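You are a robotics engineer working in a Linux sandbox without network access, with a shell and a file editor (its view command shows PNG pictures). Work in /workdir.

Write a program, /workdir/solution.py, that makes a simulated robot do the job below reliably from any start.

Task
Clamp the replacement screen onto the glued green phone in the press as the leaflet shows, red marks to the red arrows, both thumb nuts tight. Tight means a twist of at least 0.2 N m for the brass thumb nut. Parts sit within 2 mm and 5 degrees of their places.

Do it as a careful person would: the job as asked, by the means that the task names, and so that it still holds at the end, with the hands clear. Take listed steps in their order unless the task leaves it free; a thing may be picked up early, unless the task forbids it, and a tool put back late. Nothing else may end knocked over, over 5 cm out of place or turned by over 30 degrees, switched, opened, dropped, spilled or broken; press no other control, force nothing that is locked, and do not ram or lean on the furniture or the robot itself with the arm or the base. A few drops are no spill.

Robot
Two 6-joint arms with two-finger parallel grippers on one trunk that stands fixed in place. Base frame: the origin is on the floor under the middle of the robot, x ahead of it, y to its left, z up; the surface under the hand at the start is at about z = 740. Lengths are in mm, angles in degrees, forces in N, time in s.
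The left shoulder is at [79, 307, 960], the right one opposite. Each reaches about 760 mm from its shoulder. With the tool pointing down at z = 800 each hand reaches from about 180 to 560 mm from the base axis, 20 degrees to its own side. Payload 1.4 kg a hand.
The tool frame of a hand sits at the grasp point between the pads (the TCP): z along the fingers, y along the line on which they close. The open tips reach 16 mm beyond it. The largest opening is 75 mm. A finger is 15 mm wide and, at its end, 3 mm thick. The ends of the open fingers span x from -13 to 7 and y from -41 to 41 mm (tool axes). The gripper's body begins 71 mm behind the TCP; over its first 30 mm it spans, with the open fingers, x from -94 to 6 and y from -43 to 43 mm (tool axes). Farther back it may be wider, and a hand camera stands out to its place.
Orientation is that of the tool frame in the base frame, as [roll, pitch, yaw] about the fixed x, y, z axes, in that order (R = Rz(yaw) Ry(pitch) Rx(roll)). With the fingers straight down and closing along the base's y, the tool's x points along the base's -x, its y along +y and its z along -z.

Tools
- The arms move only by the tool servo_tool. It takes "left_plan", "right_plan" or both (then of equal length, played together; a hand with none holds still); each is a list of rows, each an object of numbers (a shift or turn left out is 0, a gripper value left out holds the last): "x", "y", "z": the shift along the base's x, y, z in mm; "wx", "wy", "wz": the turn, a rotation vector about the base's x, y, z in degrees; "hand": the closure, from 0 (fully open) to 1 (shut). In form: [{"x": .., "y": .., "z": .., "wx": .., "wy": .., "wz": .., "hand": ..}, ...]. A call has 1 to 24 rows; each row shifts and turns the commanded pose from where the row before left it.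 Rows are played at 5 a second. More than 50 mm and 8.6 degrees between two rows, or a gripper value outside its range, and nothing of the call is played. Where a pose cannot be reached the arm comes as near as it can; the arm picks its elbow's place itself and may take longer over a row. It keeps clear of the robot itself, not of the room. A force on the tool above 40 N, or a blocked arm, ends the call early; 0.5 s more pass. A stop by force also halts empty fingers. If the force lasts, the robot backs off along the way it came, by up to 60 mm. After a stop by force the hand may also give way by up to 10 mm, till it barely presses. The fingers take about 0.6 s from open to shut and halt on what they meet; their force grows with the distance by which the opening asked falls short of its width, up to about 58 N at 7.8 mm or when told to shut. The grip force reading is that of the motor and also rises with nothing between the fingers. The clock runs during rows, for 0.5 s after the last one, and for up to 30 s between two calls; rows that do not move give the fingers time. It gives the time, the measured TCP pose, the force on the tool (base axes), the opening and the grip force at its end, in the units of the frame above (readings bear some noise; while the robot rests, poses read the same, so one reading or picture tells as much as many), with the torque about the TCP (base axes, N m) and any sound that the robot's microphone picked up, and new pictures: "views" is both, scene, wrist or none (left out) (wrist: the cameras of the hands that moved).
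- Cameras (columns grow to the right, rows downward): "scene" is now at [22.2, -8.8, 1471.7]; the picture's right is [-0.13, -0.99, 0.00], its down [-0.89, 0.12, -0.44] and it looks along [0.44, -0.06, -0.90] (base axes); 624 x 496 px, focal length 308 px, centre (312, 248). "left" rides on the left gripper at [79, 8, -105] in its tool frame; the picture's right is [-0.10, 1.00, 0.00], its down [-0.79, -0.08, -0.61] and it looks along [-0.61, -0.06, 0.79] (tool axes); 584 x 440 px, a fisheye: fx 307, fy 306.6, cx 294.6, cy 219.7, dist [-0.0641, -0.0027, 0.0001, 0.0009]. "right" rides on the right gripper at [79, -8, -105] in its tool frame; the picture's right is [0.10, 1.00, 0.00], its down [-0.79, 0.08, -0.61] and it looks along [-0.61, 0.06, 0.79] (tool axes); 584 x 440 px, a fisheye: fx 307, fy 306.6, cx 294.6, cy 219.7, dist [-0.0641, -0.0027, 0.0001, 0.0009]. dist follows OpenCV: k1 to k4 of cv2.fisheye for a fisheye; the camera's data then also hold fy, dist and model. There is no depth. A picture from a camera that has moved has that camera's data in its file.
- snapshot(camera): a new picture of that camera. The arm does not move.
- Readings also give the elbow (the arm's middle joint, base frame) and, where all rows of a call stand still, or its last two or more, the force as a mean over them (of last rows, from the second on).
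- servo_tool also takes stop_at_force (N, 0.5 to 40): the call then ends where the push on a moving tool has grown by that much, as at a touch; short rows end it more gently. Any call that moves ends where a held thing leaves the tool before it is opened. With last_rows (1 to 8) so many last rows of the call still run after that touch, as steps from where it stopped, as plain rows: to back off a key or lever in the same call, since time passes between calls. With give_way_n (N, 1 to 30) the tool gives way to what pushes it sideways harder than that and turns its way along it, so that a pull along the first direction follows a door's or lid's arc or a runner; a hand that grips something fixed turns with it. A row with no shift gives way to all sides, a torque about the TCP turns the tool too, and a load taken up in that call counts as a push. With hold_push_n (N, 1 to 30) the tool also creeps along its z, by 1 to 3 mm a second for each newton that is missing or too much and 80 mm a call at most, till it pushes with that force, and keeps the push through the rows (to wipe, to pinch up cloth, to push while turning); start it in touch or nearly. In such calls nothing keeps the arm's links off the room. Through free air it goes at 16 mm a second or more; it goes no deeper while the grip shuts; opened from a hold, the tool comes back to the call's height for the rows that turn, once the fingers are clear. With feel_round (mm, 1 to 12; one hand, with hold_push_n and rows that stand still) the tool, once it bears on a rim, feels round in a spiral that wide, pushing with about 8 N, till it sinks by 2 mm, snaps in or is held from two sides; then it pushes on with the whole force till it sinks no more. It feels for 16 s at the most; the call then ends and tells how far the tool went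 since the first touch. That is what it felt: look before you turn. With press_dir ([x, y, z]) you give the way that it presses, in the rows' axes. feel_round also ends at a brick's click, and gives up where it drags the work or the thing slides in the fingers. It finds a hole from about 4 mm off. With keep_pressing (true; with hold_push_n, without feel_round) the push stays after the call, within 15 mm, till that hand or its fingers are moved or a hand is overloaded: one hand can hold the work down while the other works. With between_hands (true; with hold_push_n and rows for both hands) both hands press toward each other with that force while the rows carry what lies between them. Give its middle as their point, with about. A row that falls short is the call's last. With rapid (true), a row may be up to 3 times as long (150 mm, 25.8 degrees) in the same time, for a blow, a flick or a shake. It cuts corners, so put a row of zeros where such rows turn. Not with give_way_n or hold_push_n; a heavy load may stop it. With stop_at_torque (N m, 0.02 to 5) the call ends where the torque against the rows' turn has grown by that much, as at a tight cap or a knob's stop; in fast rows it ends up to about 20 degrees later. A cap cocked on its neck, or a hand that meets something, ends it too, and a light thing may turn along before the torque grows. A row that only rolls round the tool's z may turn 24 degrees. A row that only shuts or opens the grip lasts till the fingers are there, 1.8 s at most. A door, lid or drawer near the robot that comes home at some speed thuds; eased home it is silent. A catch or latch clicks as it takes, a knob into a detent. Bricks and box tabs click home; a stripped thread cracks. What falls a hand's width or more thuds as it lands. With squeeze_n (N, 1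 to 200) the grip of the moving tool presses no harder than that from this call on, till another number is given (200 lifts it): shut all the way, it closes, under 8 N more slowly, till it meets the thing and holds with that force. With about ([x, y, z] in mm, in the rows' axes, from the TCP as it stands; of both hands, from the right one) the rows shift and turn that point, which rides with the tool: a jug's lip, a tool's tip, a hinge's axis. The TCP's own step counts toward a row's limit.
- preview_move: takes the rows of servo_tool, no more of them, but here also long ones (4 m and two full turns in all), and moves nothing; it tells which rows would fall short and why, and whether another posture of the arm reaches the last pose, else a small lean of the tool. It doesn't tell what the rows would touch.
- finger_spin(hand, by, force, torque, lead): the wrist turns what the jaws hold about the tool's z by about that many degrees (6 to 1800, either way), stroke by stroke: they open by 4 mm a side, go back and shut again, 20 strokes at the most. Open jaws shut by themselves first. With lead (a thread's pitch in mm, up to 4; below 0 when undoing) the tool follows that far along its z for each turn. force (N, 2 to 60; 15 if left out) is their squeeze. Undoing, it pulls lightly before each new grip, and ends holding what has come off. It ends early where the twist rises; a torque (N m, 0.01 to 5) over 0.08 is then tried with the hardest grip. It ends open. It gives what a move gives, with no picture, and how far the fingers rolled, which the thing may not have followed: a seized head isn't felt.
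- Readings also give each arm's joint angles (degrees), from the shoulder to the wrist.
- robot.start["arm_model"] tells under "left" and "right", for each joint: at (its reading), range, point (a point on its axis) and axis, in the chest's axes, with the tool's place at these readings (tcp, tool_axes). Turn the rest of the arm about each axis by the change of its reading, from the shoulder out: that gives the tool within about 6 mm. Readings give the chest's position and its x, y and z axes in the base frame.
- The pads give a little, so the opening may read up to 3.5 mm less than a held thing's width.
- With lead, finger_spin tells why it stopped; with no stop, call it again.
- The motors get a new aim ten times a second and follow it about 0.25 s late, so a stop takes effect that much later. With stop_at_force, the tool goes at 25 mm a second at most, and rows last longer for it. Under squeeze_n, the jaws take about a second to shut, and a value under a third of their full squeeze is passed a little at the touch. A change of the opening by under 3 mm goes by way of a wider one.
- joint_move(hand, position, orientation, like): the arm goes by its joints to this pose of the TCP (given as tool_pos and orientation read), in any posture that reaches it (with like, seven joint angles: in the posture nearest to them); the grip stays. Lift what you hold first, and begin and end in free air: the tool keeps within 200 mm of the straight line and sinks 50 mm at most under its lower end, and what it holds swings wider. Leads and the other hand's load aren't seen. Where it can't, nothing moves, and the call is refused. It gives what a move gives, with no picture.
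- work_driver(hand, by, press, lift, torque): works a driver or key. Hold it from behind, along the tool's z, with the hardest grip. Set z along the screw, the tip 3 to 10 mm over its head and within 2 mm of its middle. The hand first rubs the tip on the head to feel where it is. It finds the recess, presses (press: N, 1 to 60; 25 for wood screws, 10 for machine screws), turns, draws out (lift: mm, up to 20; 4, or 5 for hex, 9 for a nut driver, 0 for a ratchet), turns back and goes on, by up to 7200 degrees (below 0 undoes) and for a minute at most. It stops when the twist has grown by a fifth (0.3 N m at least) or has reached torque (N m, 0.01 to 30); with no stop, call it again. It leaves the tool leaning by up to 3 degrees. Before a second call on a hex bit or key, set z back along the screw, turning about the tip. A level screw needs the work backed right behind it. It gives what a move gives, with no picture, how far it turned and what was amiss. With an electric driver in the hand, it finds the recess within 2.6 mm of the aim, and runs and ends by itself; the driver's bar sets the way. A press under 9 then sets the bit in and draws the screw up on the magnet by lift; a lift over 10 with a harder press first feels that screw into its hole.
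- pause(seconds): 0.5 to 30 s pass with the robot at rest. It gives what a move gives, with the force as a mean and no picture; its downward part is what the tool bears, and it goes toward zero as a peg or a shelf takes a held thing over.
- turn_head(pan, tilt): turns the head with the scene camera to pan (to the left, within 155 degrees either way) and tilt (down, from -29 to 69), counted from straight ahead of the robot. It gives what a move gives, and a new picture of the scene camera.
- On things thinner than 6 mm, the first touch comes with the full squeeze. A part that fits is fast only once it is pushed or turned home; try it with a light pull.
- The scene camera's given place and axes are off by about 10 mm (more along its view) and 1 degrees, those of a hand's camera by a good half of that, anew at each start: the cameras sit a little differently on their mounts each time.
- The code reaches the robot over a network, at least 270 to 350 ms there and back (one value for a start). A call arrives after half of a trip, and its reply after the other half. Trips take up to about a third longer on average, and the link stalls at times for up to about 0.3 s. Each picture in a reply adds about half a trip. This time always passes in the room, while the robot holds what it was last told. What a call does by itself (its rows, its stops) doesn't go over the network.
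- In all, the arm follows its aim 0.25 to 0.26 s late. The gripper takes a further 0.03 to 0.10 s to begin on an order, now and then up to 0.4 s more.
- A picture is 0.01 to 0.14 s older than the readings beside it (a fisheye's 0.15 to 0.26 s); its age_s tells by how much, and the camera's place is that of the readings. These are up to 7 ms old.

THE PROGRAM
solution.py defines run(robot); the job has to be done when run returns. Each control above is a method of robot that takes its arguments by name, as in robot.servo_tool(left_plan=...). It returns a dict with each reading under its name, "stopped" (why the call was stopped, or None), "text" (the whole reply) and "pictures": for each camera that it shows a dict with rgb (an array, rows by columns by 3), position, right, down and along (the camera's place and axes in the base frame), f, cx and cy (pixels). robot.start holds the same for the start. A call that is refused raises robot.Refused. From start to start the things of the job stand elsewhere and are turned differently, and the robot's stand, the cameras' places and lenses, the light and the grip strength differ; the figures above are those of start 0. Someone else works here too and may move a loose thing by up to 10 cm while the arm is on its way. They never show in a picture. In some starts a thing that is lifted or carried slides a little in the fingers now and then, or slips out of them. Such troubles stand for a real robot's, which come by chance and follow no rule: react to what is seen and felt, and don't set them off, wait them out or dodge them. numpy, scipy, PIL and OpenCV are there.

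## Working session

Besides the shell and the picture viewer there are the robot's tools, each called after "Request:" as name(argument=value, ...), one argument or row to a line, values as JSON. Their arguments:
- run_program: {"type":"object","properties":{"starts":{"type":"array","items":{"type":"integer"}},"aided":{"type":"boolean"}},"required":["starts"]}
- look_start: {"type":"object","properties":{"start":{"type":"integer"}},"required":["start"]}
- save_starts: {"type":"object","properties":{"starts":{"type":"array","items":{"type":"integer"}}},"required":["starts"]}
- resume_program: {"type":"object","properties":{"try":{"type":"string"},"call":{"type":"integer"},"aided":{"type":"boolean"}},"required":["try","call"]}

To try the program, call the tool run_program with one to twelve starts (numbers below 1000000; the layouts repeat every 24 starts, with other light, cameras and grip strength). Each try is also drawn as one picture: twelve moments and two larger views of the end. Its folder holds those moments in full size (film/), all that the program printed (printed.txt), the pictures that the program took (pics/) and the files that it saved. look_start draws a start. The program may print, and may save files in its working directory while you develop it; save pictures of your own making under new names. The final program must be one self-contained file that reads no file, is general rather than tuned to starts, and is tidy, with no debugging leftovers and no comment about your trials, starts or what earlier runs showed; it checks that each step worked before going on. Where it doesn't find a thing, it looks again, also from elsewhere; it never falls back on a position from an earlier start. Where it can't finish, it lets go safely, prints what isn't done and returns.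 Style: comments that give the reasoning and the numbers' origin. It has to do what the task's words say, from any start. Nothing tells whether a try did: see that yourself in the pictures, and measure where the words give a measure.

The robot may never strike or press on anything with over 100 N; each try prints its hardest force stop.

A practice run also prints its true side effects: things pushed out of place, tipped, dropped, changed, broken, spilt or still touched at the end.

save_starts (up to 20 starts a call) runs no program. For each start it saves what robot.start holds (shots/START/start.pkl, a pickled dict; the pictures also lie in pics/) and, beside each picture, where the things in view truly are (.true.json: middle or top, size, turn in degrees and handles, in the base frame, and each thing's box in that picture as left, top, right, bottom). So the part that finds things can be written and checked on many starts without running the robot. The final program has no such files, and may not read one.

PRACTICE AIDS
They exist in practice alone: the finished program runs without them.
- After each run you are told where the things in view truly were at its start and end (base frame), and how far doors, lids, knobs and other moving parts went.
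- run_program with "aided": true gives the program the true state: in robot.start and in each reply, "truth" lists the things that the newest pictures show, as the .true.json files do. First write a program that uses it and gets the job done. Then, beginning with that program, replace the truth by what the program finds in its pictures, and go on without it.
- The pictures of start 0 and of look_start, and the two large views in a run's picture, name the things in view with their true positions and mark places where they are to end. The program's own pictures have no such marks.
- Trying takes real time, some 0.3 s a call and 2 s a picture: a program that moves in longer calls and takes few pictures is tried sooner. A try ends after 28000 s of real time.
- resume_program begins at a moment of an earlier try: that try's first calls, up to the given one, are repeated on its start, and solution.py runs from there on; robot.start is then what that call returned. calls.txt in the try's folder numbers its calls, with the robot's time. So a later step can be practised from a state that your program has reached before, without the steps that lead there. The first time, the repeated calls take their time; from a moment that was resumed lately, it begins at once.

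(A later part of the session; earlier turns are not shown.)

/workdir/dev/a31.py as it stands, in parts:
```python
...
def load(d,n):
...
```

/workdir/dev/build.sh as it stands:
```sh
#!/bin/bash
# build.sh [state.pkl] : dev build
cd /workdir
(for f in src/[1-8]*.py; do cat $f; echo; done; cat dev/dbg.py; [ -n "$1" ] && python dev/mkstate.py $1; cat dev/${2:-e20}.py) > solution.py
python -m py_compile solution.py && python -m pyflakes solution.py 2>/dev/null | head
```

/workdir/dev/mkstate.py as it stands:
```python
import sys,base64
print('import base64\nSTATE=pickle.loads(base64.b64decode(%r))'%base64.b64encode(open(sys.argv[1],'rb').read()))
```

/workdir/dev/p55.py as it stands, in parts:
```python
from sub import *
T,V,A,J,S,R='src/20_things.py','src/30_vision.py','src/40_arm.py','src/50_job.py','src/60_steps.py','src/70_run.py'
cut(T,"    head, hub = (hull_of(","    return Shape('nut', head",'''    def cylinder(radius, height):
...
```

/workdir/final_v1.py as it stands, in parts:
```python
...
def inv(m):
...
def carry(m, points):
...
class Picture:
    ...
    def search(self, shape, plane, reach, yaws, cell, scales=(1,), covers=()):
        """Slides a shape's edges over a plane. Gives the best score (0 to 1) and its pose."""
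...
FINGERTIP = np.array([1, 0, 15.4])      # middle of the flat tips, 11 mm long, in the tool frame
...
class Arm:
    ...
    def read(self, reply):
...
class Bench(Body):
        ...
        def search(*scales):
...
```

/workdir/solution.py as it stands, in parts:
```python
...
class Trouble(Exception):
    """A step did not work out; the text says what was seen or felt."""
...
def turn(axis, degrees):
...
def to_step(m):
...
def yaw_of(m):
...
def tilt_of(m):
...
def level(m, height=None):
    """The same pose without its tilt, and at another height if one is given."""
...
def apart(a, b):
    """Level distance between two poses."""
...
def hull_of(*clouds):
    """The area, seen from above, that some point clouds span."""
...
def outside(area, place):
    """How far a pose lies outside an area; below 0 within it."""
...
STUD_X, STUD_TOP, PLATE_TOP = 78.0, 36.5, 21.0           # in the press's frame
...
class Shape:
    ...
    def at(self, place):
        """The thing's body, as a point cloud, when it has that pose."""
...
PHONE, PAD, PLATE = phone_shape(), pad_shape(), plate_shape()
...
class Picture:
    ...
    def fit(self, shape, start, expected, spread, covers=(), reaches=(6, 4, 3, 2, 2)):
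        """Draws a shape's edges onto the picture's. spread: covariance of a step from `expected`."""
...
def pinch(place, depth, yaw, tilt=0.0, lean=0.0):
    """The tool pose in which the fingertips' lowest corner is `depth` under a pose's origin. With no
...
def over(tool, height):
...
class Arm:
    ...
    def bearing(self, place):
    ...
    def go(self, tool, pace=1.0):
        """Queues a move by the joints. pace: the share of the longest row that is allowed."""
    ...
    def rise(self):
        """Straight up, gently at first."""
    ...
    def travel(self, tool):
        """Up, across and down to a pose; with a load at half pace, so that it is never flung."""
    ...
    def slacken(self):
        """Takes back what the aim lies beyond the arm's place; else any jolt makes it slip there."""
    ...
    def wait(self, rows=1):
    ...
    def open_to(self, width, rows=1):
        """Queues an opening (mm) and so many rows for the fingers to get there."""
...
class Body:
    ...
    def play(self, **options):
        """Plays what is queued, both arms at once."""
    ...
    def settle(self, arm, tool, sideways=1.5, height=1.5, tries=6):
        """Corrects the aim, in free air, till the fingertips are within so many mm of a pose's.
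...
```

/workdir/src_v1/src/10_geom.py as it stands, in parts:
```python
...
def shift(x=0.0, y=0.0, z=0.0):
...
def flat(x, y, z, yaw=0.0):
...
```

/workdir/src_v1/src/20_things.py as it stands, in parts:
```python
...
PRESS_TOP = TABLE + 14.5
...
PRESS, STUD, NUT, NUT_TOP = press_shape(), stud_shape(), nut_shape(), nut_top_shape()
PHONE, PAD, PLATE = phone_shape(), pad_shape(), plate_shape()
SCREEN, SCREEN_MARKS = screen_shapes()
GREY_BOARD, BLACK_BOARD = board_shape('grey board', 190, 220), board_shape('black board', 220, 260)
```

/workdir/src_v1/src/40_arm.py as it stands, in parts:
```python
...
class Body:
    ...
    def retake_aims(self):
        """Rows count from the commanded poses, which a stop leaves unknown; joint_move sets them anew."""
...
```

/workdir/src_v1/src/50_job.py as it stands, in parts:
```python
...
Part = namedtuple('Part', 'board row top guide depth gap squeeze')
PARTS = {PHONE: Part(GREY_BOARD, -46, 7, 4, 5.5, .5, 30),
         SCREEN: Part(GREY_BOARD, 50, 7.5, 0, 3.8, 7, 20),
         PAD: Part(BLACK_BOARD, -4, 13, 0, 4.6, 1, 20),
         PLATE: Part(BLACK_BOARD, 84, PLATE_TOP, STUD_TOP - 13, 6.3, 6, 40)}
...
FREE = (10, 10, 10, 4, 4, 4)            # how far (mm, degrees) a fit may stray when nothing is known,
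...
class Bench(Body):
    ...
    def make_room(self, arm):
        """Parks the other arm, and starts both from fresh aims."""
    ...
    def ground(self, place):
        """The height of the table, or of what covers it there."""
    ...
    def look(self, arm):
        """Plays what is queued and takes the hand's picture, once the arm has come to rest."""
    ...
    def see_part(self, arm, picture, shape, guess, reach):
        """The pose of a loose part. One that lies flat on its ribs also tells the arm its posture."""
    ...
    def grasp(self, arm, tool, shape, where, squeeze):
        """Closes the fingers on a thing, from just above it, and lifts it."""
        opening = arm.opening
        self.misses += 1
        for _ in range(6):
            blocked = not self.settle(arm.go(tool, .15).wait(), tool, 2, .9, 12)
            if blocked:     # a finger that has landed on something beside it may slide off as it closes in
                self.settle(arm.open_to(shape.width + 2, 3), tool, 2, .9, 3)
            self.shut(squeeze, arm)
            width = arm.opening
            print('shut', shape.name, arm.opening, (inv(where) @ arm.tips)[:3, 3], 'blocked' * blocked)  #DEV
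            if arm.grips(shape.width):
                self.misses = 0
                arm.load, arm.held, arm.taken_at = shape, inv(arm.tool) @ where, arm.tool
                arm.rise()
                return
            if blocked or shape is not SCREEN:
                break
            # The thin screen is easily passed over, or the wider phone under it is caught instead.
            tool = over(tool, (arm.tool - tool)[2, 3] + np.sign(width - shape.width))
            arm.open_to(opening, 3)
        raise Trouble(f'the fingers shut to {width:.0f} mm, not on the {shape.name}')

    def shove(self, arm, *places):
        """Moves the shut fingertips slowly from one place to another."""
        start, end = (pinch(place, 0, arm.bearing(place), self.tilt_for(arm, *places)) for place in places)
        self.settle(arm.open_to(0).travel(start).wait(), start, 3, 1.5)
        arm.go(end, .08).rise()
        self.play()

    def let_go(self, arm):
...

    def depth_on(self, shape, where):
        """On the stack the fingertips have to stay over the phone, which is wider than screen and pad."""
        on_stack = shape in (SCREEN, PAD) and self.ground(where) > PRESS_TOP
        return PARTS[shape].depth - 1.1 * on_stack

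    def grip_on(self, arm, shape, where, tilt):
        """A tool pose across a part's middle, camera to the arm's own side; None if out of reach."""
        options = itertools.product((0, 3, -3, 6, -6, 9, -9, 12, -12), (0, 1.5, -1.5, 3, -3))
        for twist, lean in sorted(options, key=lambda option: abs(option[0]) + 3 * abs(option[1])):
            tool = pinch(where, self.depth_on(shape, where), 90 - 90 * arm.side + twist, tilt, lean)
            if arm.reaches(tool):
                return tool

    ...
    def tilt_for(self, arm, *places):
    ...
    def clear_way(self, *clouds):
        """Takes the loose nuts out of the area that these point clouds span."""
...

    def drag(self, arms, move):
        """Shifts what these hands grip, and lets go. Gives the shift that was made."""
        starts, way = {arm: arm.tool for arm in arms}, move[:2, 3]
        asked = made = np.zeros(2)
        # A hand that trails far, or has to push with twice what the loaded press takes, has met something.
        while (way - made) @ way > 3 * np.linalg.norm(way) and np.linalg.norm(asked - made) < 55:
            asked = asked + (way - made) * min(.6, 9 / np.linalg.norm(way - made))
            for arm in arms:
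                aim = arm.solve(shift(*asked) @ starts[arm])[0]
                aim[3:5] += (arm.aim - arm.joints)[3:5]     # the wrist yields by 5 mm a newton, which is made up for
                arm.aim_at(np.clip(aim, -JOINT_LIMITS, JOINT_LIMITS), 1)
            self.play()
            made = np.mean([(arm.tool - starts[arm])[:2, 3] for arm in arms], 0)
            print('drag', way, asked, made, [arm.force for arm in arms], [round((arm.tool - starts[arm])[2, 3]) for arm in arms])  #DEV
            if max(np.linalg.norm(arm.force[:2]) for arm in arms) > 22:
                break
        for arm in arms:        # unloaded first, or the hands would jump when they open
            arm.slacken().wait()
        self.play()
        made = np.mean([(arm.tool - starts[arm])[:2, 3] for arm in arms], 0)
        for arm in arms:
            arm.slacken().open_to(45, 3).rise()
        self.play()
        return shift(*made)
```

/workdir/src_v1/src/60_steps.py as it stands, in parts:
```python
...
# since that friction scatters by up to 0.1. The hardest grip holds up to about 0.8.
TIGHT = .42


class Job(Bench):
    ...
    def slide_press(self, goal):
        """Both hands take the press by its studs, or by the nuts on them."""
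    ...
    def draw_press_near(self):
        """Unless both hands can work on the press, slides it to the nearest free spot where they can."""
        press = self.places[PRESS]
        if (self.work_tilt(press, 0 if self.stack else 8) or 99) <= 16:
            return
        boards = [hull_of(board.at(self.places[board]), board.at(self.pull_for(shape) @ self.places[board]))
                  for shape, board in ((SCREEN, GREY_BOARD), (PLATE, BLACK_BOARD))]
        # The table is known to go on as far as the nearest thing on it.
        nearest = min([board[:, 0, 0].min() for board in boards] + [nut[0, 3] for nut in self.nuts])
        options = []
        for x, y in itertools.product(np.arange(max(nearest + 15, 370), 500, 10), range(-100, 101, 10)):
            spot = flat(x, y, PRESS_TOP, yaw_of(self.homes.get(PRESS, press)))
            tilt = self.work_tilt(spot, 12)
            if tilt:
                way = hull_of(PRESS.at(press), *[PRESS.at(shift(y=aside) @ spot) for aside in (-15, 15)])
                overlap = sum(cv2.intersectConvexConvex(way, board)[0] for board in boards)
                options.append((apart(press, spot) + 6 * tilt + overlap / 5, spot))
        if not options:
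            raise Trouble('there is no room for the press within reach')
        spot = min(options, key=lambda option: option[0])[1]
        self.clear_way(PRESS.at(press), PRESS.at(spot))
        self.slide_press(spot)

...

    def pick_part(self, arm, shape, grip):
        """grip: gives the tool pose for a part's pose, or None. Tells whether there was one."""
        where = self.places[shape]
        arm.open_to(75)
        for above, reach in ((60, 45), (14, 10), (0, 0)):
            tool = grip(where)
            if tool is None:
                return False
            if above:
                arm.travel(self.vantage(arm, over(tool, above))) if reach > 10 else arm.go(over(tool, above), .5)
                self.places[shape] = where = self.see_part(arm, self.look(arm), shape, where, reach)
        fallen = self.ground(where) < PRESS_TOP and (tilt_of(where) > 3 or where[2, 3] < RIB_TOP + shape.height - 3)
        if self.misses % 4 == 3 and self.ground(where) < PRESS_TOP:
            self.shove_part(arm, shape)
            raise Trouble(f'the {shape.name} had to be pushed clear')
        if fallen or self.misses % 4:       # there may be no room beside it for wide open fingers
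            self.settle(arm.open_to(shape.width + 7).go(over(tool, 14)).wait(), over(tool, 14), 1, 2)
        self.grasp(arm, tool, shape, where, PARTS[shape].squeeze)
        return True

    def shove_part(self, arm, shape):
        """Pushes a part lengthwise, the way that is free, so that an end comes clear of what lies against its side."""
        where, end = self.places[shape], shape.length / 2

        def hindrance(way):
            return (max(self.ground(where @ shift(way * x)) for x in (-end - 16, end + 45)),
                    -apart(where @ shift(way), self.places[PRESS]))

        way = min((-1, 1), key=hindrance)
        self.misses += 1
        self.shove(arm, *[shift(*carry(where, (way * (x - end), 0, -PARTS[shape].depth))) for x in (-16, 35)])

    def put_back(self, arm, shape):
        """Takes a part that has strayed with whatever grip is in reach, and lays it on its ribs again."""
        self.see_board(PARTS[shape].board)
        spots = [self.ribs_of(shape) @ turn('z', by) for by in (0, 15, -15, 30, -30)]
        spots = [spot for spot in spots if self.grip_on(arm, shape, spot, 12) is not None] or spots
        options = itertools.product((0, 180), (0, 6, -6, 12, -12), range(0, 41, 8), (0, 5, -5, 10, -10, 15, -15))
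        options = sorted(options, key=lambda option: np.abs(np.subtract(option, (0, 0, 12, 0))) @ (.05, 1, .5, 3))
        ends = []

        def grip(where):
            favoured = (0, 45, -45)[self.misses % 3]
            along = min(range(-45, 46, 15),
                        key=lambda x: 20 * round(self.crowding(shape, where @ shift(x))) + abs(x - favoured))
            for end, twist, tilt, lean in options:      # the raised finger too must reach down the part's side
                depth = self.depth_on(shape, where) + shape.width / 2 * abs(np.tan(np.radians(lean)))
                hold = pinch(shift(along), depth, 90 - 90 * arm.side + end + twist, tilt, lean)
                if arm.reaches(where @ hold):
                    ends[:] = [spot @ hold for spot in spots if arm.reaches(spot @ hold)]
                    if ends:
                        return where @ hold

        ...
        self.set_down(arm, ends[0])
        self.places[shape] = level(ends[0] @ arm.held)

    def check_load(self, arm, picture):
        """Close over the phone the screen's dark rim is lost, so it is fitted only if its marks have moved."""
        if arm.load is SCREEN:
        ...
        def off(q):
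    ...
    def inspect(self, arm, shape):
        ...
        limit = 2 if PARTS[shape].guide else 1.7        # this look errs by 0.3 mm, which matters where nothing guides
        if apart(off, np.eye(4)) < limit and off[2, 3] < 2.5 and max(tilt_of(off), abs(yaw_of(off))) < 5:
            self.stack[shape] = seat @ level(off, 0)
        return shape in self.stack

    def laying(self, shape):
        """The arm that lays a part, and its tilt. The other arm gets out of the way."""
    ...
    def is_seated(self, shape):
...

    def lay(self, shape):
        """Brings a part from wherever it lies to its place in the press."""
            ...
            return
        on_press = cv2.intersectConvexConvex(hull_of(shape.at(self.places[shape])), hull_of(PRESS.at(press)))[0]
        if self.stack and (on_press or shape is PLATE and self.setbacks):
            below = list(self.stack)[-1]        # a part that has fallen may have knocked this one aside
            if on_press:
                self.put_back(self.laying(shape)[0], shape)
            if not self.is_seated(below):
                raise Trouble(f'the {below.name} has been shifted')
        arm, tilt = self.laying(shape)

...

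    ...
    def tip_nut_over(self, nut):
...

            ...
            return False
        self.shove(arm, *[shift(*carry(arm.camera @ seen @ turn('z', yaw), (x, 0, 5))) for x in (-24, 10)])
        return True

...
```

```bash
cd /workdir && for s in 136 129; do sed -n "/== lay \['screen/,\$p" runs/063_start$s/log.txt | grep -v "TRUTH\|^drag\|File\|^    [a-mo-z_^]" | sed 's/  */ /g; s/score 0.00 //' | cut -c1-230 | tail -22; echo; done; grep -h "screen score" runs/05[678]*/log.txt | wc -l
```

```text
 nudge [ 0.59 0.12 4.82 0.11 -0.23 -0.04] [-0.37 67.82 44.97 72.17 15.29 97.9 ] [ 0.24 1.08 0.12 -0.31 0.58 0.31] -0.21
 nudge [-0.82 0.24 -1.06 0.11 0.04 -0.03] [-0.35 67.93 45.97 71.54 15.28 97.9 ] [ 0.22 0.97 0.29 -0.53 0.58 0.31] 0.14
 nudge [-0.55 0.15 -2.89 -0.12 0.07 -0. ] [-0.21 68.38 45.44 71.68 15.7 97.99] [ 0.09 0.52 0.03 -0.68 0.31 0.22] 0.22
 nudge [-0.61 0.15 -1.51 -0.12 0.18 0.04] [-0.21 68.61 44.71 72.37 15.7 97.9 ] [ 0.09 0.3 -0.12 0.06 0.31 0.32] -0.02
 nudge [-0.09 0.25 -1.02 -0.12 0.1 0.05] [-0.19 68.77 44.29 72.5 15.7 97.91] [ 0.07 0.13 -0.12 -0.08 0.32 0.3 ] -0.25
 nudge [ 0.07 0.3 -0.88 -0.12 0.1 0.05] [-0.18 68.89 44.02 72.65 15.69 97.91] [ 0.06 0.01 -0.19 0.35 0.32 0.48] -0.44
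 settle in 6 calls, to call 83 [ 0.14 0.6 -0.79 -0.21 0.19 0.11]
shut screen 54.2 [ 0.92 0.81 -1.8 ] 
 see#86 l screen share 1.00 hits 137 at [ 554.72 306.89 827.15 0.54 -0.4 -100.37] vs guess [ 2.28 0.02 -1.26 -0.41 -0.13 -0.03] off [-0.37 0.45 -0.44 -3.31 -3.66 2.09]
HELD tips z [ 0.43 0.82 -1.87 -1.49]
Traceback (most recent call last):
<run_path>.Done

== pick_part ['left', 'screen', <function Job.lay.<locals>.grip at 0x7fd903febc40>] call 101 t 180.9
 see#103 l screen share 0.81 hits 132 at [612.5 216.22 753.24 -0.96 1.1 -68.85] vs guess [ 0.55 3.26 -1.76 -1.33 0.36 -0.86] off [-0.14 0.46 0.23 2.16 0.11 -3.12]
 see#105 l screen share 0.96 hits 149 at [610.97 213.51 754.88 0.43 0.28 -69.26] vs guess [ 1.19 -3.82 0.28 0.19 0.45 -0.31] off [-0.14 0.44 -0.03 2.14 0.09 -3.02]
GRASP screen tips z [-2.95 -0.08 -5.24 -2.36] where [613.03 215.21 755.12 0. 0. -68.88] spare (array([-11. , 68.29, 44.98, 55.47, 8.36, 60.81]), np.float64(18.098677153183587))
 nudge [-0.67 0.16 1.06 0.11 0.15 -0.01] [-11.04 68.22 44.9 55.92 8.21 60.8 ] [-0.15 -1.12 0.38 -0.76 -0.23 0.36] -0.14
 nudge [-0.89 -0.05 0.73 0.07 0.17 -0.03] [-11.07 68.13 45.13 55.8 8.29 60.8 ] [-0.13 -1.03 0.39 -1.05 -0.31 0.36] -0.1
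 settle in 2 calls, to call 107 [-1.78 -0.1 0.66 0.13 0.31 -0.05]
shut screen 54.3 [-1.37 -1.85 -1.39] 
 see#110 l screen share 1.00 hits 135 at [610.53 214.95 821.28 0.62 -0.4 -68.87] vs guess [ 0.24 0.07 -0.08 0.58 0.09 0.05] off [ 0.13 0.79 -0.77 2.31 0.22 -3.15]
HELD tips z [-1.1 0.91 -3.35 -1.34]
Traceback (most recent call last):
<run_path>.Done

116
```

```bash
cd /workdir && cat > dev/a70.py <<'E'
import sys,glob,pickle,re,numpy as np
sys.path.insert(0,'/workdir')
from final_v1 import *
np.set_printoptions(precision=1,suppress=True,linewidth=170)
rows=[]
for name,W in (('screen',27.5),('pad',26.8),('phone',29.5),('plate',26.9)):
  rows=[]
  for d in sorted(glob.glob('/workdir/runs/05[3-8]_*')):
    try: L=pickle.load(open(d+'/log.pkl','rb'))
    except: continue
    T=open(d+'/log.txt').read().split('\n')
    for i,l in enumerate(T):
        if l.startswith("== place_part") and name in l:
            m=[re.match(r'  see#(\d+) . %s '%name,x) for x in T[i+1:i+3]]
            if not m[0]: continue
            e=[e for e in L if e['n']==int(m[0][1]) and e['shape']==name][0]
            z=carry(inv(e['mount']@e['seen']),[FINGERTIP+(x,y,0) for x in(-5.5,5.5) for y in(-W,W)])[:,2].reshape(2,2).min(0)
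            last=res=None
            for x in T[i+1:]:
                if x.startswith('misfit'): last=np.array(re.findall(r'\[([^]]*)\]',x)[0].split(),float)
                if x.startswith('RESULT'): res=np.array(re.findall(r'\[([^]]*)\]',x)[0].split(),float)
                if x.startswith(('RESULT','TROUBLE')): break
            if res is not None: rows.append([z.max(),z.min(),last[2],np.hypot(*res[:2]),np.hypot(*(res-last)[:2]),int(d.split('start')[1])])
  rows=np.array(sorted(rows,key=lambda r:r[2]))
  if name=='screen': print(np.hstack([rows[:len(rows)//2],rows[len(rows)-len(rows)//2:]]))
  print(name,len(rows),'shallow finger: mean %.1f sd %.1f'%(rows[:,0].mean(),rows[:,0].std()),np.sort(rows[:,0])[-5:],'deep',rows[:,1].mean().round(1),np.sort(rows[:,1])[:4])
E
python dev/a70.py; grep -h "^TROUBLE" runs/05[3-8]*/log.txt | sed 's/call [0-9]*//; s/row [0-9]*//; s/(left hand)//; s/(right hand)//; s/; the commanded[^|]*//; s/| _w work//' | cut -c1-200 | sort | uniq -c | sort -rn
```

```text
[[ -3.5  -3.5   5.    0.8   1.2 103.   -4.1  -4.5   7.1   1.1   1.  107. ]
 [ -4.1  -4.2   5.1   0.5   0.8 115.   -3.6  -3.7   7.2   0.3   0.6 109. ]
 [ -3.4  -3.7   5.4   0.9   1.2  87.   -5.2  -5.4   7.3   0.1   0.4 113. ]
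 [ -0.2  -1.    5.7   0.9   1.   73.   -3.4  -3.7   7.4   0.4   0.3  82. ]
 [ -3.9  -4.1   5.9   0.8   0.6 117.   -2.1  -2.6   7.7   0.7   0.8 106. ]
 [ -2.7  -3.9   5.9   1.    1.6  95.   -3.5  -4.4   7.8   0.9   1.1  78. ]
 [ -3.3  -3.5   6.    0.9   0.6 104.   -1.5  -4.9   7.8   0.8   0.4  89. ]
 [ -4.1  -4.3   6.    0.4   0.5  83.   -3.5  -3.6   8.    0.8   1.4  76. ]
 [ -2.2  -3.8   6.    0.5   0.3 112.   -3.8  -4.5   8.    0.2   0.6 102. ]
 [ -3.3  -3.6   6.    0.6   1.1  88.   -2.3  -2.5   8.    0.4   0.5  92. ]
 [ -4.2  -4.3   6.    0.5   0.4  99.   -1.2  -2.7   8.    0.7   0.5  77. ]
 [ -3.8  -3.8   6.2   1.    1.1  90.   -4.9  -5.1   8.1   0.9   0.6  80. ]
 [ -4.1  -4.5   6.3   0.9   1.  111.   -3.5  -4.    8.1   0.8   1.3  86. ]
 [ -3.6  -4.    6.4   0.5   1.   81.   -3.6  -5.3   8.2   0.9   1.7  71. ]
 [ -4.7  -4.9   6.4   0.4   0.1 110.   -3.1  -6.6   8.2   1.    1.2 118. ]
 [ -2.9  -3.3   6.5   0.5   0.5  98.   -5.9  -6.1   8.5   0.3   0.5  96. ]
 [ -3.2  -3.3   6.5   0.6   0.5  74.   -3.1  -3.5   8.6   0.7   1.3  72. ]
 [ -1.   -1.9   6.7   0.8   1.2 114.   -5.8  -6.5   9.4   0.3   0.5 100. ]
 [ -3.7  -4.    6.7   0.8   0.3  94.   -2.4  -6.1   9.6   0.6   0.7 101. ]
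 [ -0.7  -1.4   6.7   0.9   1.   75.   -5.3  -5.8   9.8   0.4   1.1  97. ]
 [ -3.3  -3.4   6.8   0.7   0.2  85.   -6.1  -7.7   9.9   0.7   0.9  84. ]
 [ -4.2  -4.3   6.9   0.8   1.6 116.   -4.9  -5.8  10.    0.4   0.2  91. ]
 [ -4.4  -4.7   7.    0.6   0.7  93.   -7.7  -8.1  11.1   0.8   0.2 105. ]
 [ -4.3  -4.5   7.    1.1   1.7  79.   -6.4  -8.1  11.4   0.8   1.  108. ]]
screen 48 shallow finger: mean -3.7 sd 1.5 [-1.5 -1.2 -1.  -0.7 -0.2] deep -4.4 [-8.1 -8.1 -7.7 -6.6]
pad 56 shallow finger: mean -4.6 sd 1.1 [-3.  -2.4 -1.6 -1.4 -1.3] deep -5.3 [-7.7 -7.5 -7.2 -7. ]
phone 48 shallow finger: mean -5.7 sd 1.2 [-5.  -4.7 -2.9 -1.8 -1.1] deep -5.9 [-7.7 -7.3 -7.2 -7. ]
plate 48 shallow finger: mean -7.0 sd 1.9 [-4.1 -3.4 -3.  -2.6 -1.8] deep -7.6 [-12.  -11.1 -10.7 -10.5]
     20 TROUBLE  a move ended early (stopped in  : the held thing left the tool| work lay place_part misfit look play
      6 TROUBLE  a move ended early (stopped in  : the held thing left the tool| work put_nut_on slip_nut_on look look play
      5 TROUBLE  the nut is not where it was expected | work put_nut_on pick_nut find_nut see_nut see
      4 TROUBLE  the pad has not settled in its place | work lay
      4 TROUBLE  the pad has been shifted | work lay
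      4 TROUBLE  a nut had to be turned over | work put_nut_on right_nut
      4 TROUBLE  a move ended early (stopped in  : the held thing left the tool| work lay put_back set_down _st settle play
      3 TROUBLE  what lies at [ 810. -374.] is out of reach | work put_nut_on shelve_nut pick_nut find_nut tilt_for
      3 TROUBLE  what lies at [ 810. -373.] is out of reach | work put_nut_on shelve_nut pick_nut find_nut tilt_for
      3 TROUBLE  the plate could not be lined up | work lay place_part
      3 TROUBLE  the nut is not where it was expected | work put_nut_on shelve_nut pick_nut find_nut see_nut see
      2 TROUBLE  what lies at [786. 445.] is out of reach | work put_nut_on shelve_nut pick_nut find_nut tilt_for
      2 TROUBLE  what lies at [ 810. -375.] is out of reach | work put_nut_on shelve_nut pick_nut find_nut tilt_for
      2 TROUBLE  the nut is not where it was expected | work put_nut_on right_nut shelve_nut pick_nut find_nut see_nut see
      2 TROUBLE  the fingers shut to 0 mm, not on the plate | work lay put_back pick_part grasp
      2 TROUBLE  the fingers have missed the rib of the black board | work lay slide_board
      2 TROUBLE  a move ended early (stopped in  : the held thing left the tool| work lay clear_way shelve_nut set_down _st settle play
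      1 TROUBLE  what lies at [795. 441.] is out of reach | work put_nut_on shelve_nut pick_nut find_nut tilt_for
      1 TROUBLE  what lies at [794. 445.] is out of reach | work put_nut_on shelve_nut pick_nut find_nut tilt_for
      1 TROUBLE  what lies at [794. 444.] is out of reach | work put_nut_on shelve_nut pick_nut find_nut tilt_for
      1 TROUBLE  what lies at [792. 446.] is out of reach | work put_nut_on shelve_nut pick_nut find_nut tilt_for
      1 TROUBLE  what lies at [792. 444.] is out of reach | work put_nut_on shelve_nut pick_nut find_nut tilt_for
      1 TROUBLE  what lies at [789. 488.] is out of reach | work put_nut_on shelve_nut pick_nut find_nut tilt_for
      1 TROUBLE  what lies at [789. 486.] is out of reach | work put_nut_on shelve_nut pick_nut find_nut tilt_for
      1 TROUBLE  what lies at [788. 442.] is out of reach | work put_nut_on shelve_nut pick_nut find_nut tilt_for
      1 TROUBLE  what lies at [787. 485.] is out of reach | work put_nut_on shelve_nut pick_nut find_nut tilt_for
      1 TROUBLE  what lies at [786. 488.] is out of reach | work put_nut_on shelve_nut pick_nut find_nut tilt_for
      1 TROUBLE  what lies at [785. 485.] is out of reach | work put_nut_on shelve_nut pick_nut find_nut tilt_for
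      1 TROUBLE  what lies at [784. 484.] is out of reach | work put_nut_on shelve_nut pick_nut find_nut tilt_for
      1 TROUBLE  what lies at [783. 486.] is out of reach | work put_nut_on shelve_nut pick_nut find_nut tilt_for
      1 TROUBLE  what lies at [783. 485.] is out of reach | work put_nut_on shelve_nut pick_nut find_nut tilt_for
      1 TROUBLE  the screen lies out of reach | work lay
      1 TROUBLE  the screen is not where it was expected | work lay pick_part see_part see
      1 TROUBLE  the plate is not where it was expected | work lay place_part misfit check_load see_load see
      1 TROUBLE  the nut's top is not where it was expected | work put_nut_on see_nut see
      1 TROUBLE  the nut is not where it was expected | work lay draw_press_near clear_way shelve_nut pick_nut find_nut see_nut see
      1 TROUBLE  the fingers have missed a nut | work put_nut_on right_nut hub_is_up
      1 TROUBLE  a nut would not go onto its stud | work put_nut_on slip_nut_on
      1 TROUBLE  a nut had to be tipped off its rim | work put_nut_on right_nut
      1 TROUBLE  a move ended early (stopped in  : the held thing left the tool| work tidy_up slide_press drag play
      1 TROUBLE  a move ended early (stopped in  : the held thing left the tool| work put_nut_on shelve_nut set_down _st settle play
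      1 TROUBLE  a move ended early (stopped in  : the held thing left the tool| work put_nut_on right_nut turn_nut_over _st settle play
      1 TROUBLE  a move ended early (stopped in  : the held thing left the tool| work put_nut_on right_nut shelve_nut set_down _st settle play
      1 TROUBLE  a move ended early (stopped in  : the held thing left the tool| work put_nut_on right_nut hub_is_up shut play
      1 TROUBLE  a move ended early (stopped in  : the held thing left the tool| work lay draw_press_near clear_way shelve_nut set_down _st settle play
```

```bash
cd /workdir && cat > dev/e31.py <<'E'
_i=Job.__init__
def _init(self,r):
    _i(self,r);self.places[PRESS]=flat(457,-22,PRESS_TOP,-87);self.retake_aims()
    self.stack={s:shift(z=PARTS[s].top) for s in (PHONE,SCREEN,PAD)};self.misses=MISSES;self.setbacks=6
    self.places[GREY_BOARD]=shift(546,251);self.places[BLACK_BOARD]=shift(485,-396)
    for s in self.stack: self.places[s]=shift(500)
Job.__init__=_init
class Done(Exception): pass
def _stop(self,side): raise Done
Job.put_nut_on=_stop
MISSES=3
E
cat dev/e31.py dev/e20.py | sed 's/>=7/>=1/' > dev/e32.py; bash dev/build.sh "" e32
```

```text
(no output)
```

Request:
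resume_program(
  try="060_start142",
  call=325,
  aided=true,
)

```text
start 142: the program ran to its end; ended at 792 s after 32 calls; force stops 0; side effects: none; picture: runs/064_start142/film.png
truly, at the start (base frame, mm): glued green phone middle [508.0, 224.0, 757.0], turned -54.0 degrees; replacement screen middle [586.0, 280.0, 754.0], turned -54.0 degrees; yellow rubber pad middle [481.0, -397.0, 756.0], turned -76.0 degrees; blue pressure plate middle [566.0, -375.0, 757.0], turned -76.0 degrees; brass thumb nut middle [351.0, -155.0, 747.0], turned 156.0 degrees; brass thumb nut middle [380.0, -214.0, 747.0], turned 150.0 degrees; black press board middle [485.0, -396.0, 747.0], turned -76.0 degrees; grey screen board middle [546.0, 251.0, 746.0], turned -54.0 degrees
truly, at the end (base frame, mm): glued green phone middle [458.0, -22.0, 758.0], turned -87.0 degrees; replacement screen middle [457.0, -22.0, 760.0], turned -87.0 degrees; yellow rubber pad middle [454.0, -22.0, 765.0], turned -89.0 degrees; blue pressure plate middle [531.0, -5.0, 744.0], turned -87.0 degrees; brass thumb nut middle [351.0, -155.0, 747.0], turned 156.0 degrees; brass thumb nut middle [380.0, -214.0, 747.0], turned 150.0 degrees; black press board middle [485.0, -396.0, 747.0], turned -76.0 degrees; grey screen board middle [546.0, 251.0, 746.0], turned -54.0 degrees
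ok
['the plate had to be pushed clear'] ['Not done: the plate is not in the press; the left stud has no nut; the right stud has no nut; the nuts are not tight.\n', 'END 791.4 calls 32\n']
```

```bash
cd /workdir && sed -n "/== lay /,\$p" runs/064_start142/log.txt | sed 's/  */ /g; s/score 0.00 //; s/; nut.*//' | cut -c1-200 | head -24; grep -m1 TRUTH runs/064_start142/log.txt
```

```text
== lay ['plate'] call 12 t 735.0
== put_back ['right', 'plate'] call 15 t 745.5
 see#17 r black board share 1.00 hits 119 at [ 487.38 -411.39 746.4 -0.04 -0.14 -75.75] vs guess [-2.33 -6.59 0.4 0.05 -0.13 0.25] off [ 0. 0.01 -0.23 -1.14 2.77 -0.19]
== pick_part ['right', 'plate', <function Job.put_back.<locals>.grip at 0x7fd0cc8e60c0>] call 17 t 749.5
 see#20 r plate share 0.95 hits 117 at [541.72 -25.9 748.55 1.01 1.02 -87.56] vs guess [ -2.16 10.97 -12.45 0.03 1.3 -0.57] off [ 0. 0.01 -0.23 -1.14 2.77 -0.19]
 see#22 r plate share 0.95 hits 141 at [542.64 -29.66 749.99 1.76 -0.95 -87.76] vs guess [ 3.79 0.77 1.44 1.75 0.48 -0.2 ] off [ 0. 0.01 -0.23 -1.14 2.77 -0.19]
 nudge [ 0.05 -0.06 2. 0.03 -0.06 0.02] [19.34 62.04 59.73 44.39 -2.81 0.1 ] [-0.17 1.2 0.01 -0.32 0.42 0.43] 0.0
 nudge [-0.99 -0.38 -1.76 0.02 0.13 -0.08] [19.3 62.32 60.48 43.91 -2.9 0.4 ] [-0.13 0.92 0.27 -0.71 0.51 0.25] 0.3
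 nudge [-0.12 -0.07 -1.38 -0.01 -0.02 -0.04] [19.38 62.55 59.91 43.84 -2.69 0.3 ] [-0.21 0.69 -0.25 -0.63 0.31 -0.35] 0.25
 nudge [-0.06 -0.18 -1.37 0.01 0.04 -0.06] [19.3 62.75 59.5 44.19 -2.8 0.3 ] [-0.13 0.49 -0.33 0.47 0.41 -0.35] 0.09
 nudge [ 0.15 0.1 0.81 0.02 0.09 -0.01] [19.33 62.88 58.46 45.25 -2.91 0.2 ] [-0.16 0.36 0.22 -0.05 -0.39 -0.25] -0.09
 settle in 6 calls, to call 28 [ 0.44 0.29 1.22 0.05 0.27 -0.02]
 TRUTH pick_part phone 458,-22,758 -87 t0; screen 457,-22,760 -87 t0; pad 454,-22,765 -89 t180; plate 531,-5,744 -87 t0
 TRUTH put_back phone 458,-22,758 -87 t0; screen 457,-22,760 -87 t0; pad 454,-22,765 -89 t180; plate 531,-5,744 -87 t0
 TRUTH lay phone 458,-22,758 -87 t0; screen 457,-22,760 -87 t0; pad 454,-22,765 -89 t180; plate 531,-5,744 -87 t0
TROUBLE call 30 the plate had to be pushed clear | work lay put_back pick_part
Looking again, since the plate had to be pushed clear.
== free_hands [] call 30 t 786.2
 TRUTH free_hands phone 458,-22,758 -87 t0; screen 457,-22,760 -87 t0; pad 454,-22,765 -89 t180; plate 531,-5,744 -87 t0
Not done: the plate is not in the press; the left stud has no nut; the right stud has no nut; the nuts are not tight.
END 791.4 calls 32
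  TRUTH free_hands phone 458,-22,758 -87 t0; screen 457,-22,760 -87 t0; pad 454,-22,765 -89 t180; plate 532,-15,744 -88 t0; nut 351,-155,747 156 t0; nut 380,-214,747 150 t0; black 485,-396,747 -76 t0; grey  546,251,746 -54 t0
```

```bash
cd /workdir && cat > dev/a71.py <<'E'
import sys,glob,pickle,re,json,numpy as np
sys.path.insert(0,'/workdir')
from final_v1 import *
np.set_printoptions(precision=2,suppress=True,linewidth=170)
R={}
for d in sorted(glob.glob('/workdir/runs/05[0-8]_*')):
    try: T=open(d+'/log.txt').read().split('\n')
    except: continue
    for i,l in enumerate(T):
        if l.startswith('RESULT'):
            R.setdefault(l.split()[1],[]).append(float(re.search(r'share ([\d.]+)',T[i-1])[1]))
for k,v in R.items(): print(k,len(v),np.sort(v)[:10],np.median(v))
def pic(f):
    j=json.load(open(f+'.json'));j['rgb']=cv2.imread(f+'.png')[:,:,::-1];return j
j=pic('/workdir/runs/060_start142/pics/709_right');print({k:v for k,v in j.items() if k!='rgb'})
E
python dev/a71.py; cat dev/lib.py | head -40
```

```text
screen 57 [1. 1. 1. 1. 1. 1. 1. 1. 1. 1.] 1.0
pad 98 [0.93 0.94 0.94 0.94 0.96 0.97 0.97 0.97 0.97 0.97] 0.99
phone 48 [0.91 0.95 0.95 0.96 0.96 0.97 0.97 0.97 0.97 0.97] 0.98
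plate 48 [0.8  0.81 0.82 0.82 0.82 0.83 0.83 0.83 0.83 0.83] 0.86
{'position': [472.6, -121.9, 917.1], 'right': [-0.989, -0.1431, 0.0365], 'down': [-0.0704, 0.6745, 0.7349], 'along': [-0.1298, 0.7242, -0.6772], 'f': 307.0, 'cx': 294.6, 'cy': 219.7, 'fy': 306.6, 'dist': [-0.0641, -0.0027, 0.0001, 0.0009], 'model': 'fisheye', 'age_s': 0.22}
import glob,pickle,json,sys
for f in sorted(glob.glob('/workdir/src/[1-8]*.py')): exec(compile(open(f).read(),f,'exec'))
from kin import truth
np.set_printoptions(precision=2,suppress=True,linewidth=170)
PRESSXY={0:(465,-20),1:(565,-20),2:(465,-120),3:(515,30),4:(565,30),5:(515,30),6:(515,80),7:(465,30),8:(515,-120),9:(615,-120),10:(465,-120),11:(515,-70),12:(515,30),13:(515,80),14:(515,-20),15:(515,-70),16:(515,-20),17:(515,-120),18:(515,-20),19:(515,30),20:(515,30),21:(515,-70),22:(515,-70),23:(565,30)}
def draw(pic,items,sc=2,crop=None):
    im=cv2.resize(pic.rgb[:,:,::-1].astype('u1'),None,fx=sc,fy=sc,interpolation=cv2.INTER_CUBIC)
    for shape,seen in items:
        for p in pic.pixels(carry(seen,pic.edges_of(shape,seen)[0])):
            cv2.circle(im,tuple(int(v) for v in ((p+.5)*sc-.5)*16),14,(255,0,255),-1,cv2.LINE_AA,4)
    if crop: im=im[crop[1]*sc:crop[3]*sc,crop[0]*sc:crop[2]*sc]
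    return im
def tile(ims,cols,name='a'):
    ims=list(ims)
    while len(ims)%cols: ims.append(ims[0]*0)
    cv2.imwrite(f'/workdir/view/{name}.png',np.vstack([np.hstack(ims[i:i+cols]) for i in range(0,len(ims),cols)]))
```

```bash
cd /workdir && cat > dev/a72.py <<'E'
import sys,json,numpy as np
sys.path.insert(0,'/workdir')
from final_v1 import *
np.set_printoptions(precision=2,suppress=True,linewidth=170)
f='/workdir/runs/060_start142/pics/709_right'
j=json.load(open(f+'.json'));j['rgb']=cv2.imread(f+'.png')[:,:,::-1];p=Picture(j)
s,seen=p.search(PRESS,inv(p.camera)@flat(457,-22,PRESS_TOP,-87),(50,50),range(-12,13,3),1.5,(.95,1,1.05))
sp=np.diag(np.square(FREE));fit=p.fit(PRESS,seen,seen,sp,(),(10,7,5,4,3,2,2));print(s,fit.share)
for x in (-2,0,2):
    g=fit.seen@shift(x,0,PLATE_TOP);q=p.fit(PLATE,g,g,sp,(),(5,4,3,2,2));print(q.share,to_step(inv(fit.seen)@q.seen))
E
python dev/a72.py
python - <<'E'
import re
def sub(f,a,b):
    f='/workdir/src/'+f;s=open(f).read();assert s.count(a)==1,(f,a,s.count(a));open(f,'w').write(s.replace(a,b))
J,S='50_job.py','60_steps.py'
sub(J,"SCREEN: Part(GREY_BOARD, 50, 7.5, 0, 3.8, 7, 20)","SCREEN: Part(GREY_BOARD, 50, 7.5, 0, 5.5, 8.7, 20)")
sub(J,'''            if blocked or shape is not SCREEN:
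                break
            # The thin screen is easily passed over, or the wider phone under it is caught instead.
            tool = over(tool, (arm.tool - tool)[2, 3] + np.sign(width - shape.width))
            arm.open_to(opening, 3)
        raise''','''            if blocked or shape is not SCREEN or self.ground(where) <= PRESS_TOP:
                break
            # On the phone the thin screen is easily passed over, or the wider phone is caught instead.
            tool = over(tool, (arm.tool - tool)[2, 3] + np.sign(width - shape.width))
            if apart(self.see_part(arm, self.look(arm.open_to(opening, 3)), shape, where, 10), where) > 5:
                break       # one finger has swept it aside
        if arm.opening < 2:     # opened down there, the fingers would drag what they rest on
            arm.rise()
        raise''')
sub(J,'''    def shove(self, arm, *places):
        """Moves the shut fingertips slowly from one place to another."""
        start, end = (pinch(place, 0, arm.bearing(place), self.tilt_for(arm, *places)) for place in places)
        self.settle(arm.open_to(0).travel(start).wait(), start, 3, 1.5)
        arm.go(end, .08).rise()
        self.play()
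''','''    def poke(self, arm, *places):
        """Sets the shut fingertips at one place, for a push to another. Gives the tool's pose there."""
        start, end = (pinch(place, 0, arm.bearing(place), self.tilt_for(arm, *places)) for place in places)
        self.settle(arm.open_to(0).travel(start).wait(), start, 3, 1.5)
        return end
''')
sub(J,'''    def depth_on(self, shape, where):
        """On the stack the fingertips have to stay over the phone, which is wider than screen and pad."""
        on_stack = shape in (SCREEN, PAD) and self.ground(where) > PRESS_TOP
        return PARTS[shape].depth - 1.1 * on_stack
''','''    def depth_on(self, shape, where, lean):
        """How far the middle between the fingertips goes down a part, so that a raised finger too gets hold."""
        depth = PARTS[shape].depth
        if self.ground(where) > PRESS_TOP:      # they have to stay over the phone, which is wider than these
            depth = {SCREEN: 2.7, PAD: 3.5}.get(shape, depth)
        return depth + max(0, shape.width / 2 * abs(np.tan(np.radians(lean))) - .7)
''')
sub(J,"self.depth_on(shape, where), 90 - 90 * arm.side + twist","self.depth_on(shape, where, lean), 90 - 90 * arm.side + twist")
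sub(J,'''    def drag(self, arms, move):
        """Shifts what these hands grip, and lets go. Gives the shift that was made."""''','''    def drag(self, arms, move, opening=45):
        """Shifts what these hands grip or push, and leaves it with that opening. Gives the shift that was made."""''')
sub(J,"arm.slacken().open_to(45, 3).rise()\n        self.play()\n        return shift(*made)","arm.slacken().open_to(opening, 3).rise()\n        self.play()\n        return shift(*made)")
sub(S,'''        self.shove(arm, *[shift(*carry(arm.camera @ seen @ turn('z', yaw), (x, 0, 5))) for x in (-24, 10)])
''','''        end = self.poke(arm, *[shift(*carry(arm.camera @ seen @ turn('z', yaw), (x, 0, 5))) for x in (-24, 10)])
        arm.go(end, .08).rise()
        self.play()
''')
sub(S,'''TIGHT = .42
''','''TIGHT = .42
NEAREST = 370       # the least x of the press's middle; the table begins about 300 mm from the robot
''')
sub(S,"max(nearest + 15, 370)","max(nearest + 15, NEAREST)")
sub(S,'''    def pick_part(self, arm, shape, grip):
''','''    def pick_part(self, arm, shape, grip, freed=False):
''')
sub(S,'''        fallen = self.ground(where) < PRESS_TOP and''','''        if not freed and self.make_way(shape, where, tool):
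            self.make_room(arm)
            return self.pick_part(arm, shape, grip, True)
        fallen = self.ground(where) < PRESS_TOP and''')
sub(S,'''    def shove_part(self, arm, shape):''','''    def make_way(self, shape, where, tool):
        """Tells whether the press left no room for a finger beside a fallen part; if so, it has been slid away."""
        press, along = self.places[PRESS], carry(inv(where) @ tool, FINGERTIP)[0]
        for side in (-1, 1):
            finger = where @ shift(along, side * (shape.width / 2 + 10))
            goal = shift(*level(where)[:2, 1] * side * 35) @ press
            if self.ground(where) < PRESS_TOP <= self.ground(finger) and goal[0, 3] > NEAREST:
                self.clear_way(PRESS.at(press), PRESS.at(goal))
                self.slide_press(goal)
                return True
        return False

    def shove_part(self, arm, shape):''')
sub(S,'''        self.shove(arm, *[shift(*carry(where, (way * (x - end), 0, -PARTS[shape].depth))) for x in (-16, 35)])
''','''        places = [shift(*carry(where, (way * (x - end), 0, -min(shape.height, 6)))) for x in (-16, 35)]
        self.drag([arm], shift(*(self.poke(arm, *places) - arm.tool)[:2, 3]), 0)
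''')
sub(S,'''            for end, twist, tilt, lean in options:      # the raised finger too must reach down the part's side
                depth = self.depth_on(shape, where) + shape.width / 2 * abs(np.tan(np.radians(lean)))
''','''            for end, twist, tilt, lean in options:
                depth = self.depth_on(shape, where, lean)
''')
sub(S,'''        self.places[shape] = level(ends[0] @ arm.held)
''','''        self.places[shape] = level(ends[0] @ arm.held)
        if outside(hull_of(PRESS.at(self.places[PRESS])), arm.taken_at) < 90:
            self.check_stack()
''')
sub(S,'''        if apart(off, np.eye(4)) < limit and off[2, 3] < 2.5 and max(tilt_of(off), abs(yaw_of(off))) < 5:
''','''        seated = apart(off, np.eye(4)) < limit and off[2, 3] < 2.5 and max(tilt_of(off), abs(yaw_of(off))) < 5
        if seated and fit.share > .7:       # the parts are equally wide, so the long edges alone prove nothing
''')
sub(S,'''    def lay(self, shape):''','''    def check_stack(self):
        """A part that has fallen, or the hand that went after it, may have knocked the topmost one aside."""
        for top in list(self.stack)[-1:]:
            if not self.is_seated(top):
                self.misses = 0
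                raise Trouble(f'the {top.name} has been shifted')

    def lay(self, shape):''')
sub(S,'''        on_press = cv2.intersectConvexConvex(hull_of(shape.at(self.places[shape])), hull_of(PRESS.at(press)))[0]
        if self.stack and (on_press or shape is PLATE and self.setbacks):
            below = list(self.stack)[-1]        # a part that has fallen may have knocked this one aside
            if on_press:
                self.put_back(self.laying(shape)[0], shape)
            if not self.is_seated(below):
                raise Trouble(f'the {below.name} has been shifted')
''','''        area = hull_of(shape.at(self.places[shape]))
        on_press, on_stack = (cv2.intersectConvexConvex(area, hull_of(under.at(press)))[0] for under in (PRESS, PHONE))
        if not on_stack and (self.misses and on_press or self.setbacks and shape is PLATE):
            self.check_stack()
        if on_press and self.stack:
            self.put_back(self.laying(shape)[0], shape)
''')
E
python dev/final.py; python dev/lint.py; awk 'length>120' solution.py
python - <<'E'
import json,glob
m=[]
for f in glob.glob('/workdir/shots/*/pics/000_scene.true.json'):
    for t in json.load(open(f))['things']:
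        if 'nut' in t['name']: m.append(t['centre'][0])
print(sorted(m)[:5])
E
sed -i 's/MISSES=3/MISSES=0/' dev/e31.py; cat dev/e31.py dev/e20.py | sed 's/>=7/>=3/' > dev/e32.py; bash dev/build.sh "" e32
```

```text
0.8136004209518433 0.7911646586345381
0.4180130117398067 [ 0.53  0.36 22.87  1.22 -0.03 -0.09]
0.4245698277637797 [ 0.55  0.36 22.86  1.17 -0.03 -0.07]
0.4394703542480974 [ 0.74  0.4  22.88  0.84  0.18 -0.1 ]
unused arg nudge self
unused arg park self
unused arg let_go self
unused arg reach_out self
unused arg holding_nut_at self
unused globals ['run']
unknown attrs set()
[266.0, 319.0, 327.0, 335.0, 340.0]
```

Request:
resume_program(
  try="060_start142",
  call=325,
  aided=true,
)

```text
start 142: the program ran to its end; ended at 1035 s after 115 calls; force stops 0; side effects: none; picture: runs/065_start142/film.png
truly, at the start (base frame, mm): glued green phone middle [508.0, 224.0, 757.0], turned -54.0 degrees; replacement screen middle [586.0, 280.0, 754.0], turned -54.0 degrees; yellow rubber pad middle [481.0, -397.0, 756.0], turned -76.0 degrees; blue pressure plate middle [566.0, -375.0, 757.0], turned -76.0 degrees; brass thumb nut middle [351.0, -155.0, 747.0], turned 156.0 degrees; brass thumb nut middle [380.0, -214.0, 747.0], turned 150.0 degrees; black press board middle [485.0, -396.0, 747.0], turned -76.0 degrees; grey screen board middle [546.0, 251.0, 746.0], turned -54.0 degrees
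truly, at the end (base frame, mm): glued green phone middle [458.0, -22.0, 758.0], turned -87.0 degrees; replacement screen middle [457.0, -22.0, 760.0], turned -87.0 degrees; yellow rubber pad middle [452.0, -128.0, 772.0], turned -68.0 degrees; blue pressure plate middle [532.0, -15.0, 744.0], turned -88.0 degrees; brass thumb nut middle [351.0, -155.0, 747.0], turned 156.0 degrees; brass thumb nut middle [380.0, -214.0, 747.0], turned 150.0 degrees; black press board middle [485.0, -396.0, 747.0], turned -76.0 degrees; grey screen board middle [546.0, 251.0, 746.0], turned -54.0 degrees
ok
['the pad has been shifted', 'a move ended early (stopped in row 24 (right hand): the held thing left the tool; the commanded pose is now the measured one)', 'the pad is not where it was expected', 'the pad is not where it was expected', 'the pad is not where it was expected'] ['Not done: the pad is not in the press; the plate is not in the press; the left stud has no nut; the right stud has no nut; the nuts are not tight.\n', 'END 1034.1 calls 115\n']
```

Request:
resume_program(
  try="060_start142",
  call=289,
  aided=true,
)

```text
start 142: the program ran to its end; ended at 1141 s after 231 calls; force stops 0; side effects: none; picture: runs/066_start142/film.png
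truly, at the start (base frame, mm): glued green phone middle [508.0, 224.0, 757.0], turned -54.0 degrees; replacement screen middle [586.0, 280.0, 754.0], turned -54.0 degrees; yellow rubber pad middle [481.0, -397.0, 756.0], turned -76.0 degrees; blue pressure plate middle [566.0, -375.0, 757.0], turned -76.0 degrees; brass thumb nut middle [351.0, -155.0, 747.0], turned 156.0 degrees; brass thumb nut middle [380.0, -214.0, 747.0], turned 150.0 degrees; black press board middle [485.0, -396.0, 747.0], turned -76.0 degrees; grey screen board middle [546.0, 251.0, 746.0], turned -54.0 degrees
truly, at the end (base frame, mm): glued green phone middle [430.0, -23.0, 758.0], turned -90.0 degrees; replacement screen middle [430.0, -23.0, 760.0], turned -90.0 degrees; yellow rubber pad middle [429.0, -23.0, 764.0], turned -90.0 degrees; blue pressure plate middle [430.0, -23.0, 771.0], turned -90.0 degrees; brass thumb nut middle [351.0, -155.0, 747.0], turned 156.0 degrees; brass thumb nut middle [380.0, -214.0, 747.0], turned 150.0 degrees; screen press base middle [430.0, -22.0, 765.0], turned -90.0 degrees; grey screen board middle [546.0, 251.0, 746.0], turned -54.0 degrees; black press board middle [485.0, -396.0, 747.0], turned -76.0 degrees; press leaflet middle [820.0, -149.0, 873.0], turned -80.0 degrees
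FAIL Done()
['the pad has been shifted', 'a move ended early (stopped in row 11 (right hand): the held thing left the tool; the commanded pose is now the measured one)', 'a move ended early (stopped in row 20 (right hand): the held thing left the tool; the commanded pose is now the measured one)'] []
```

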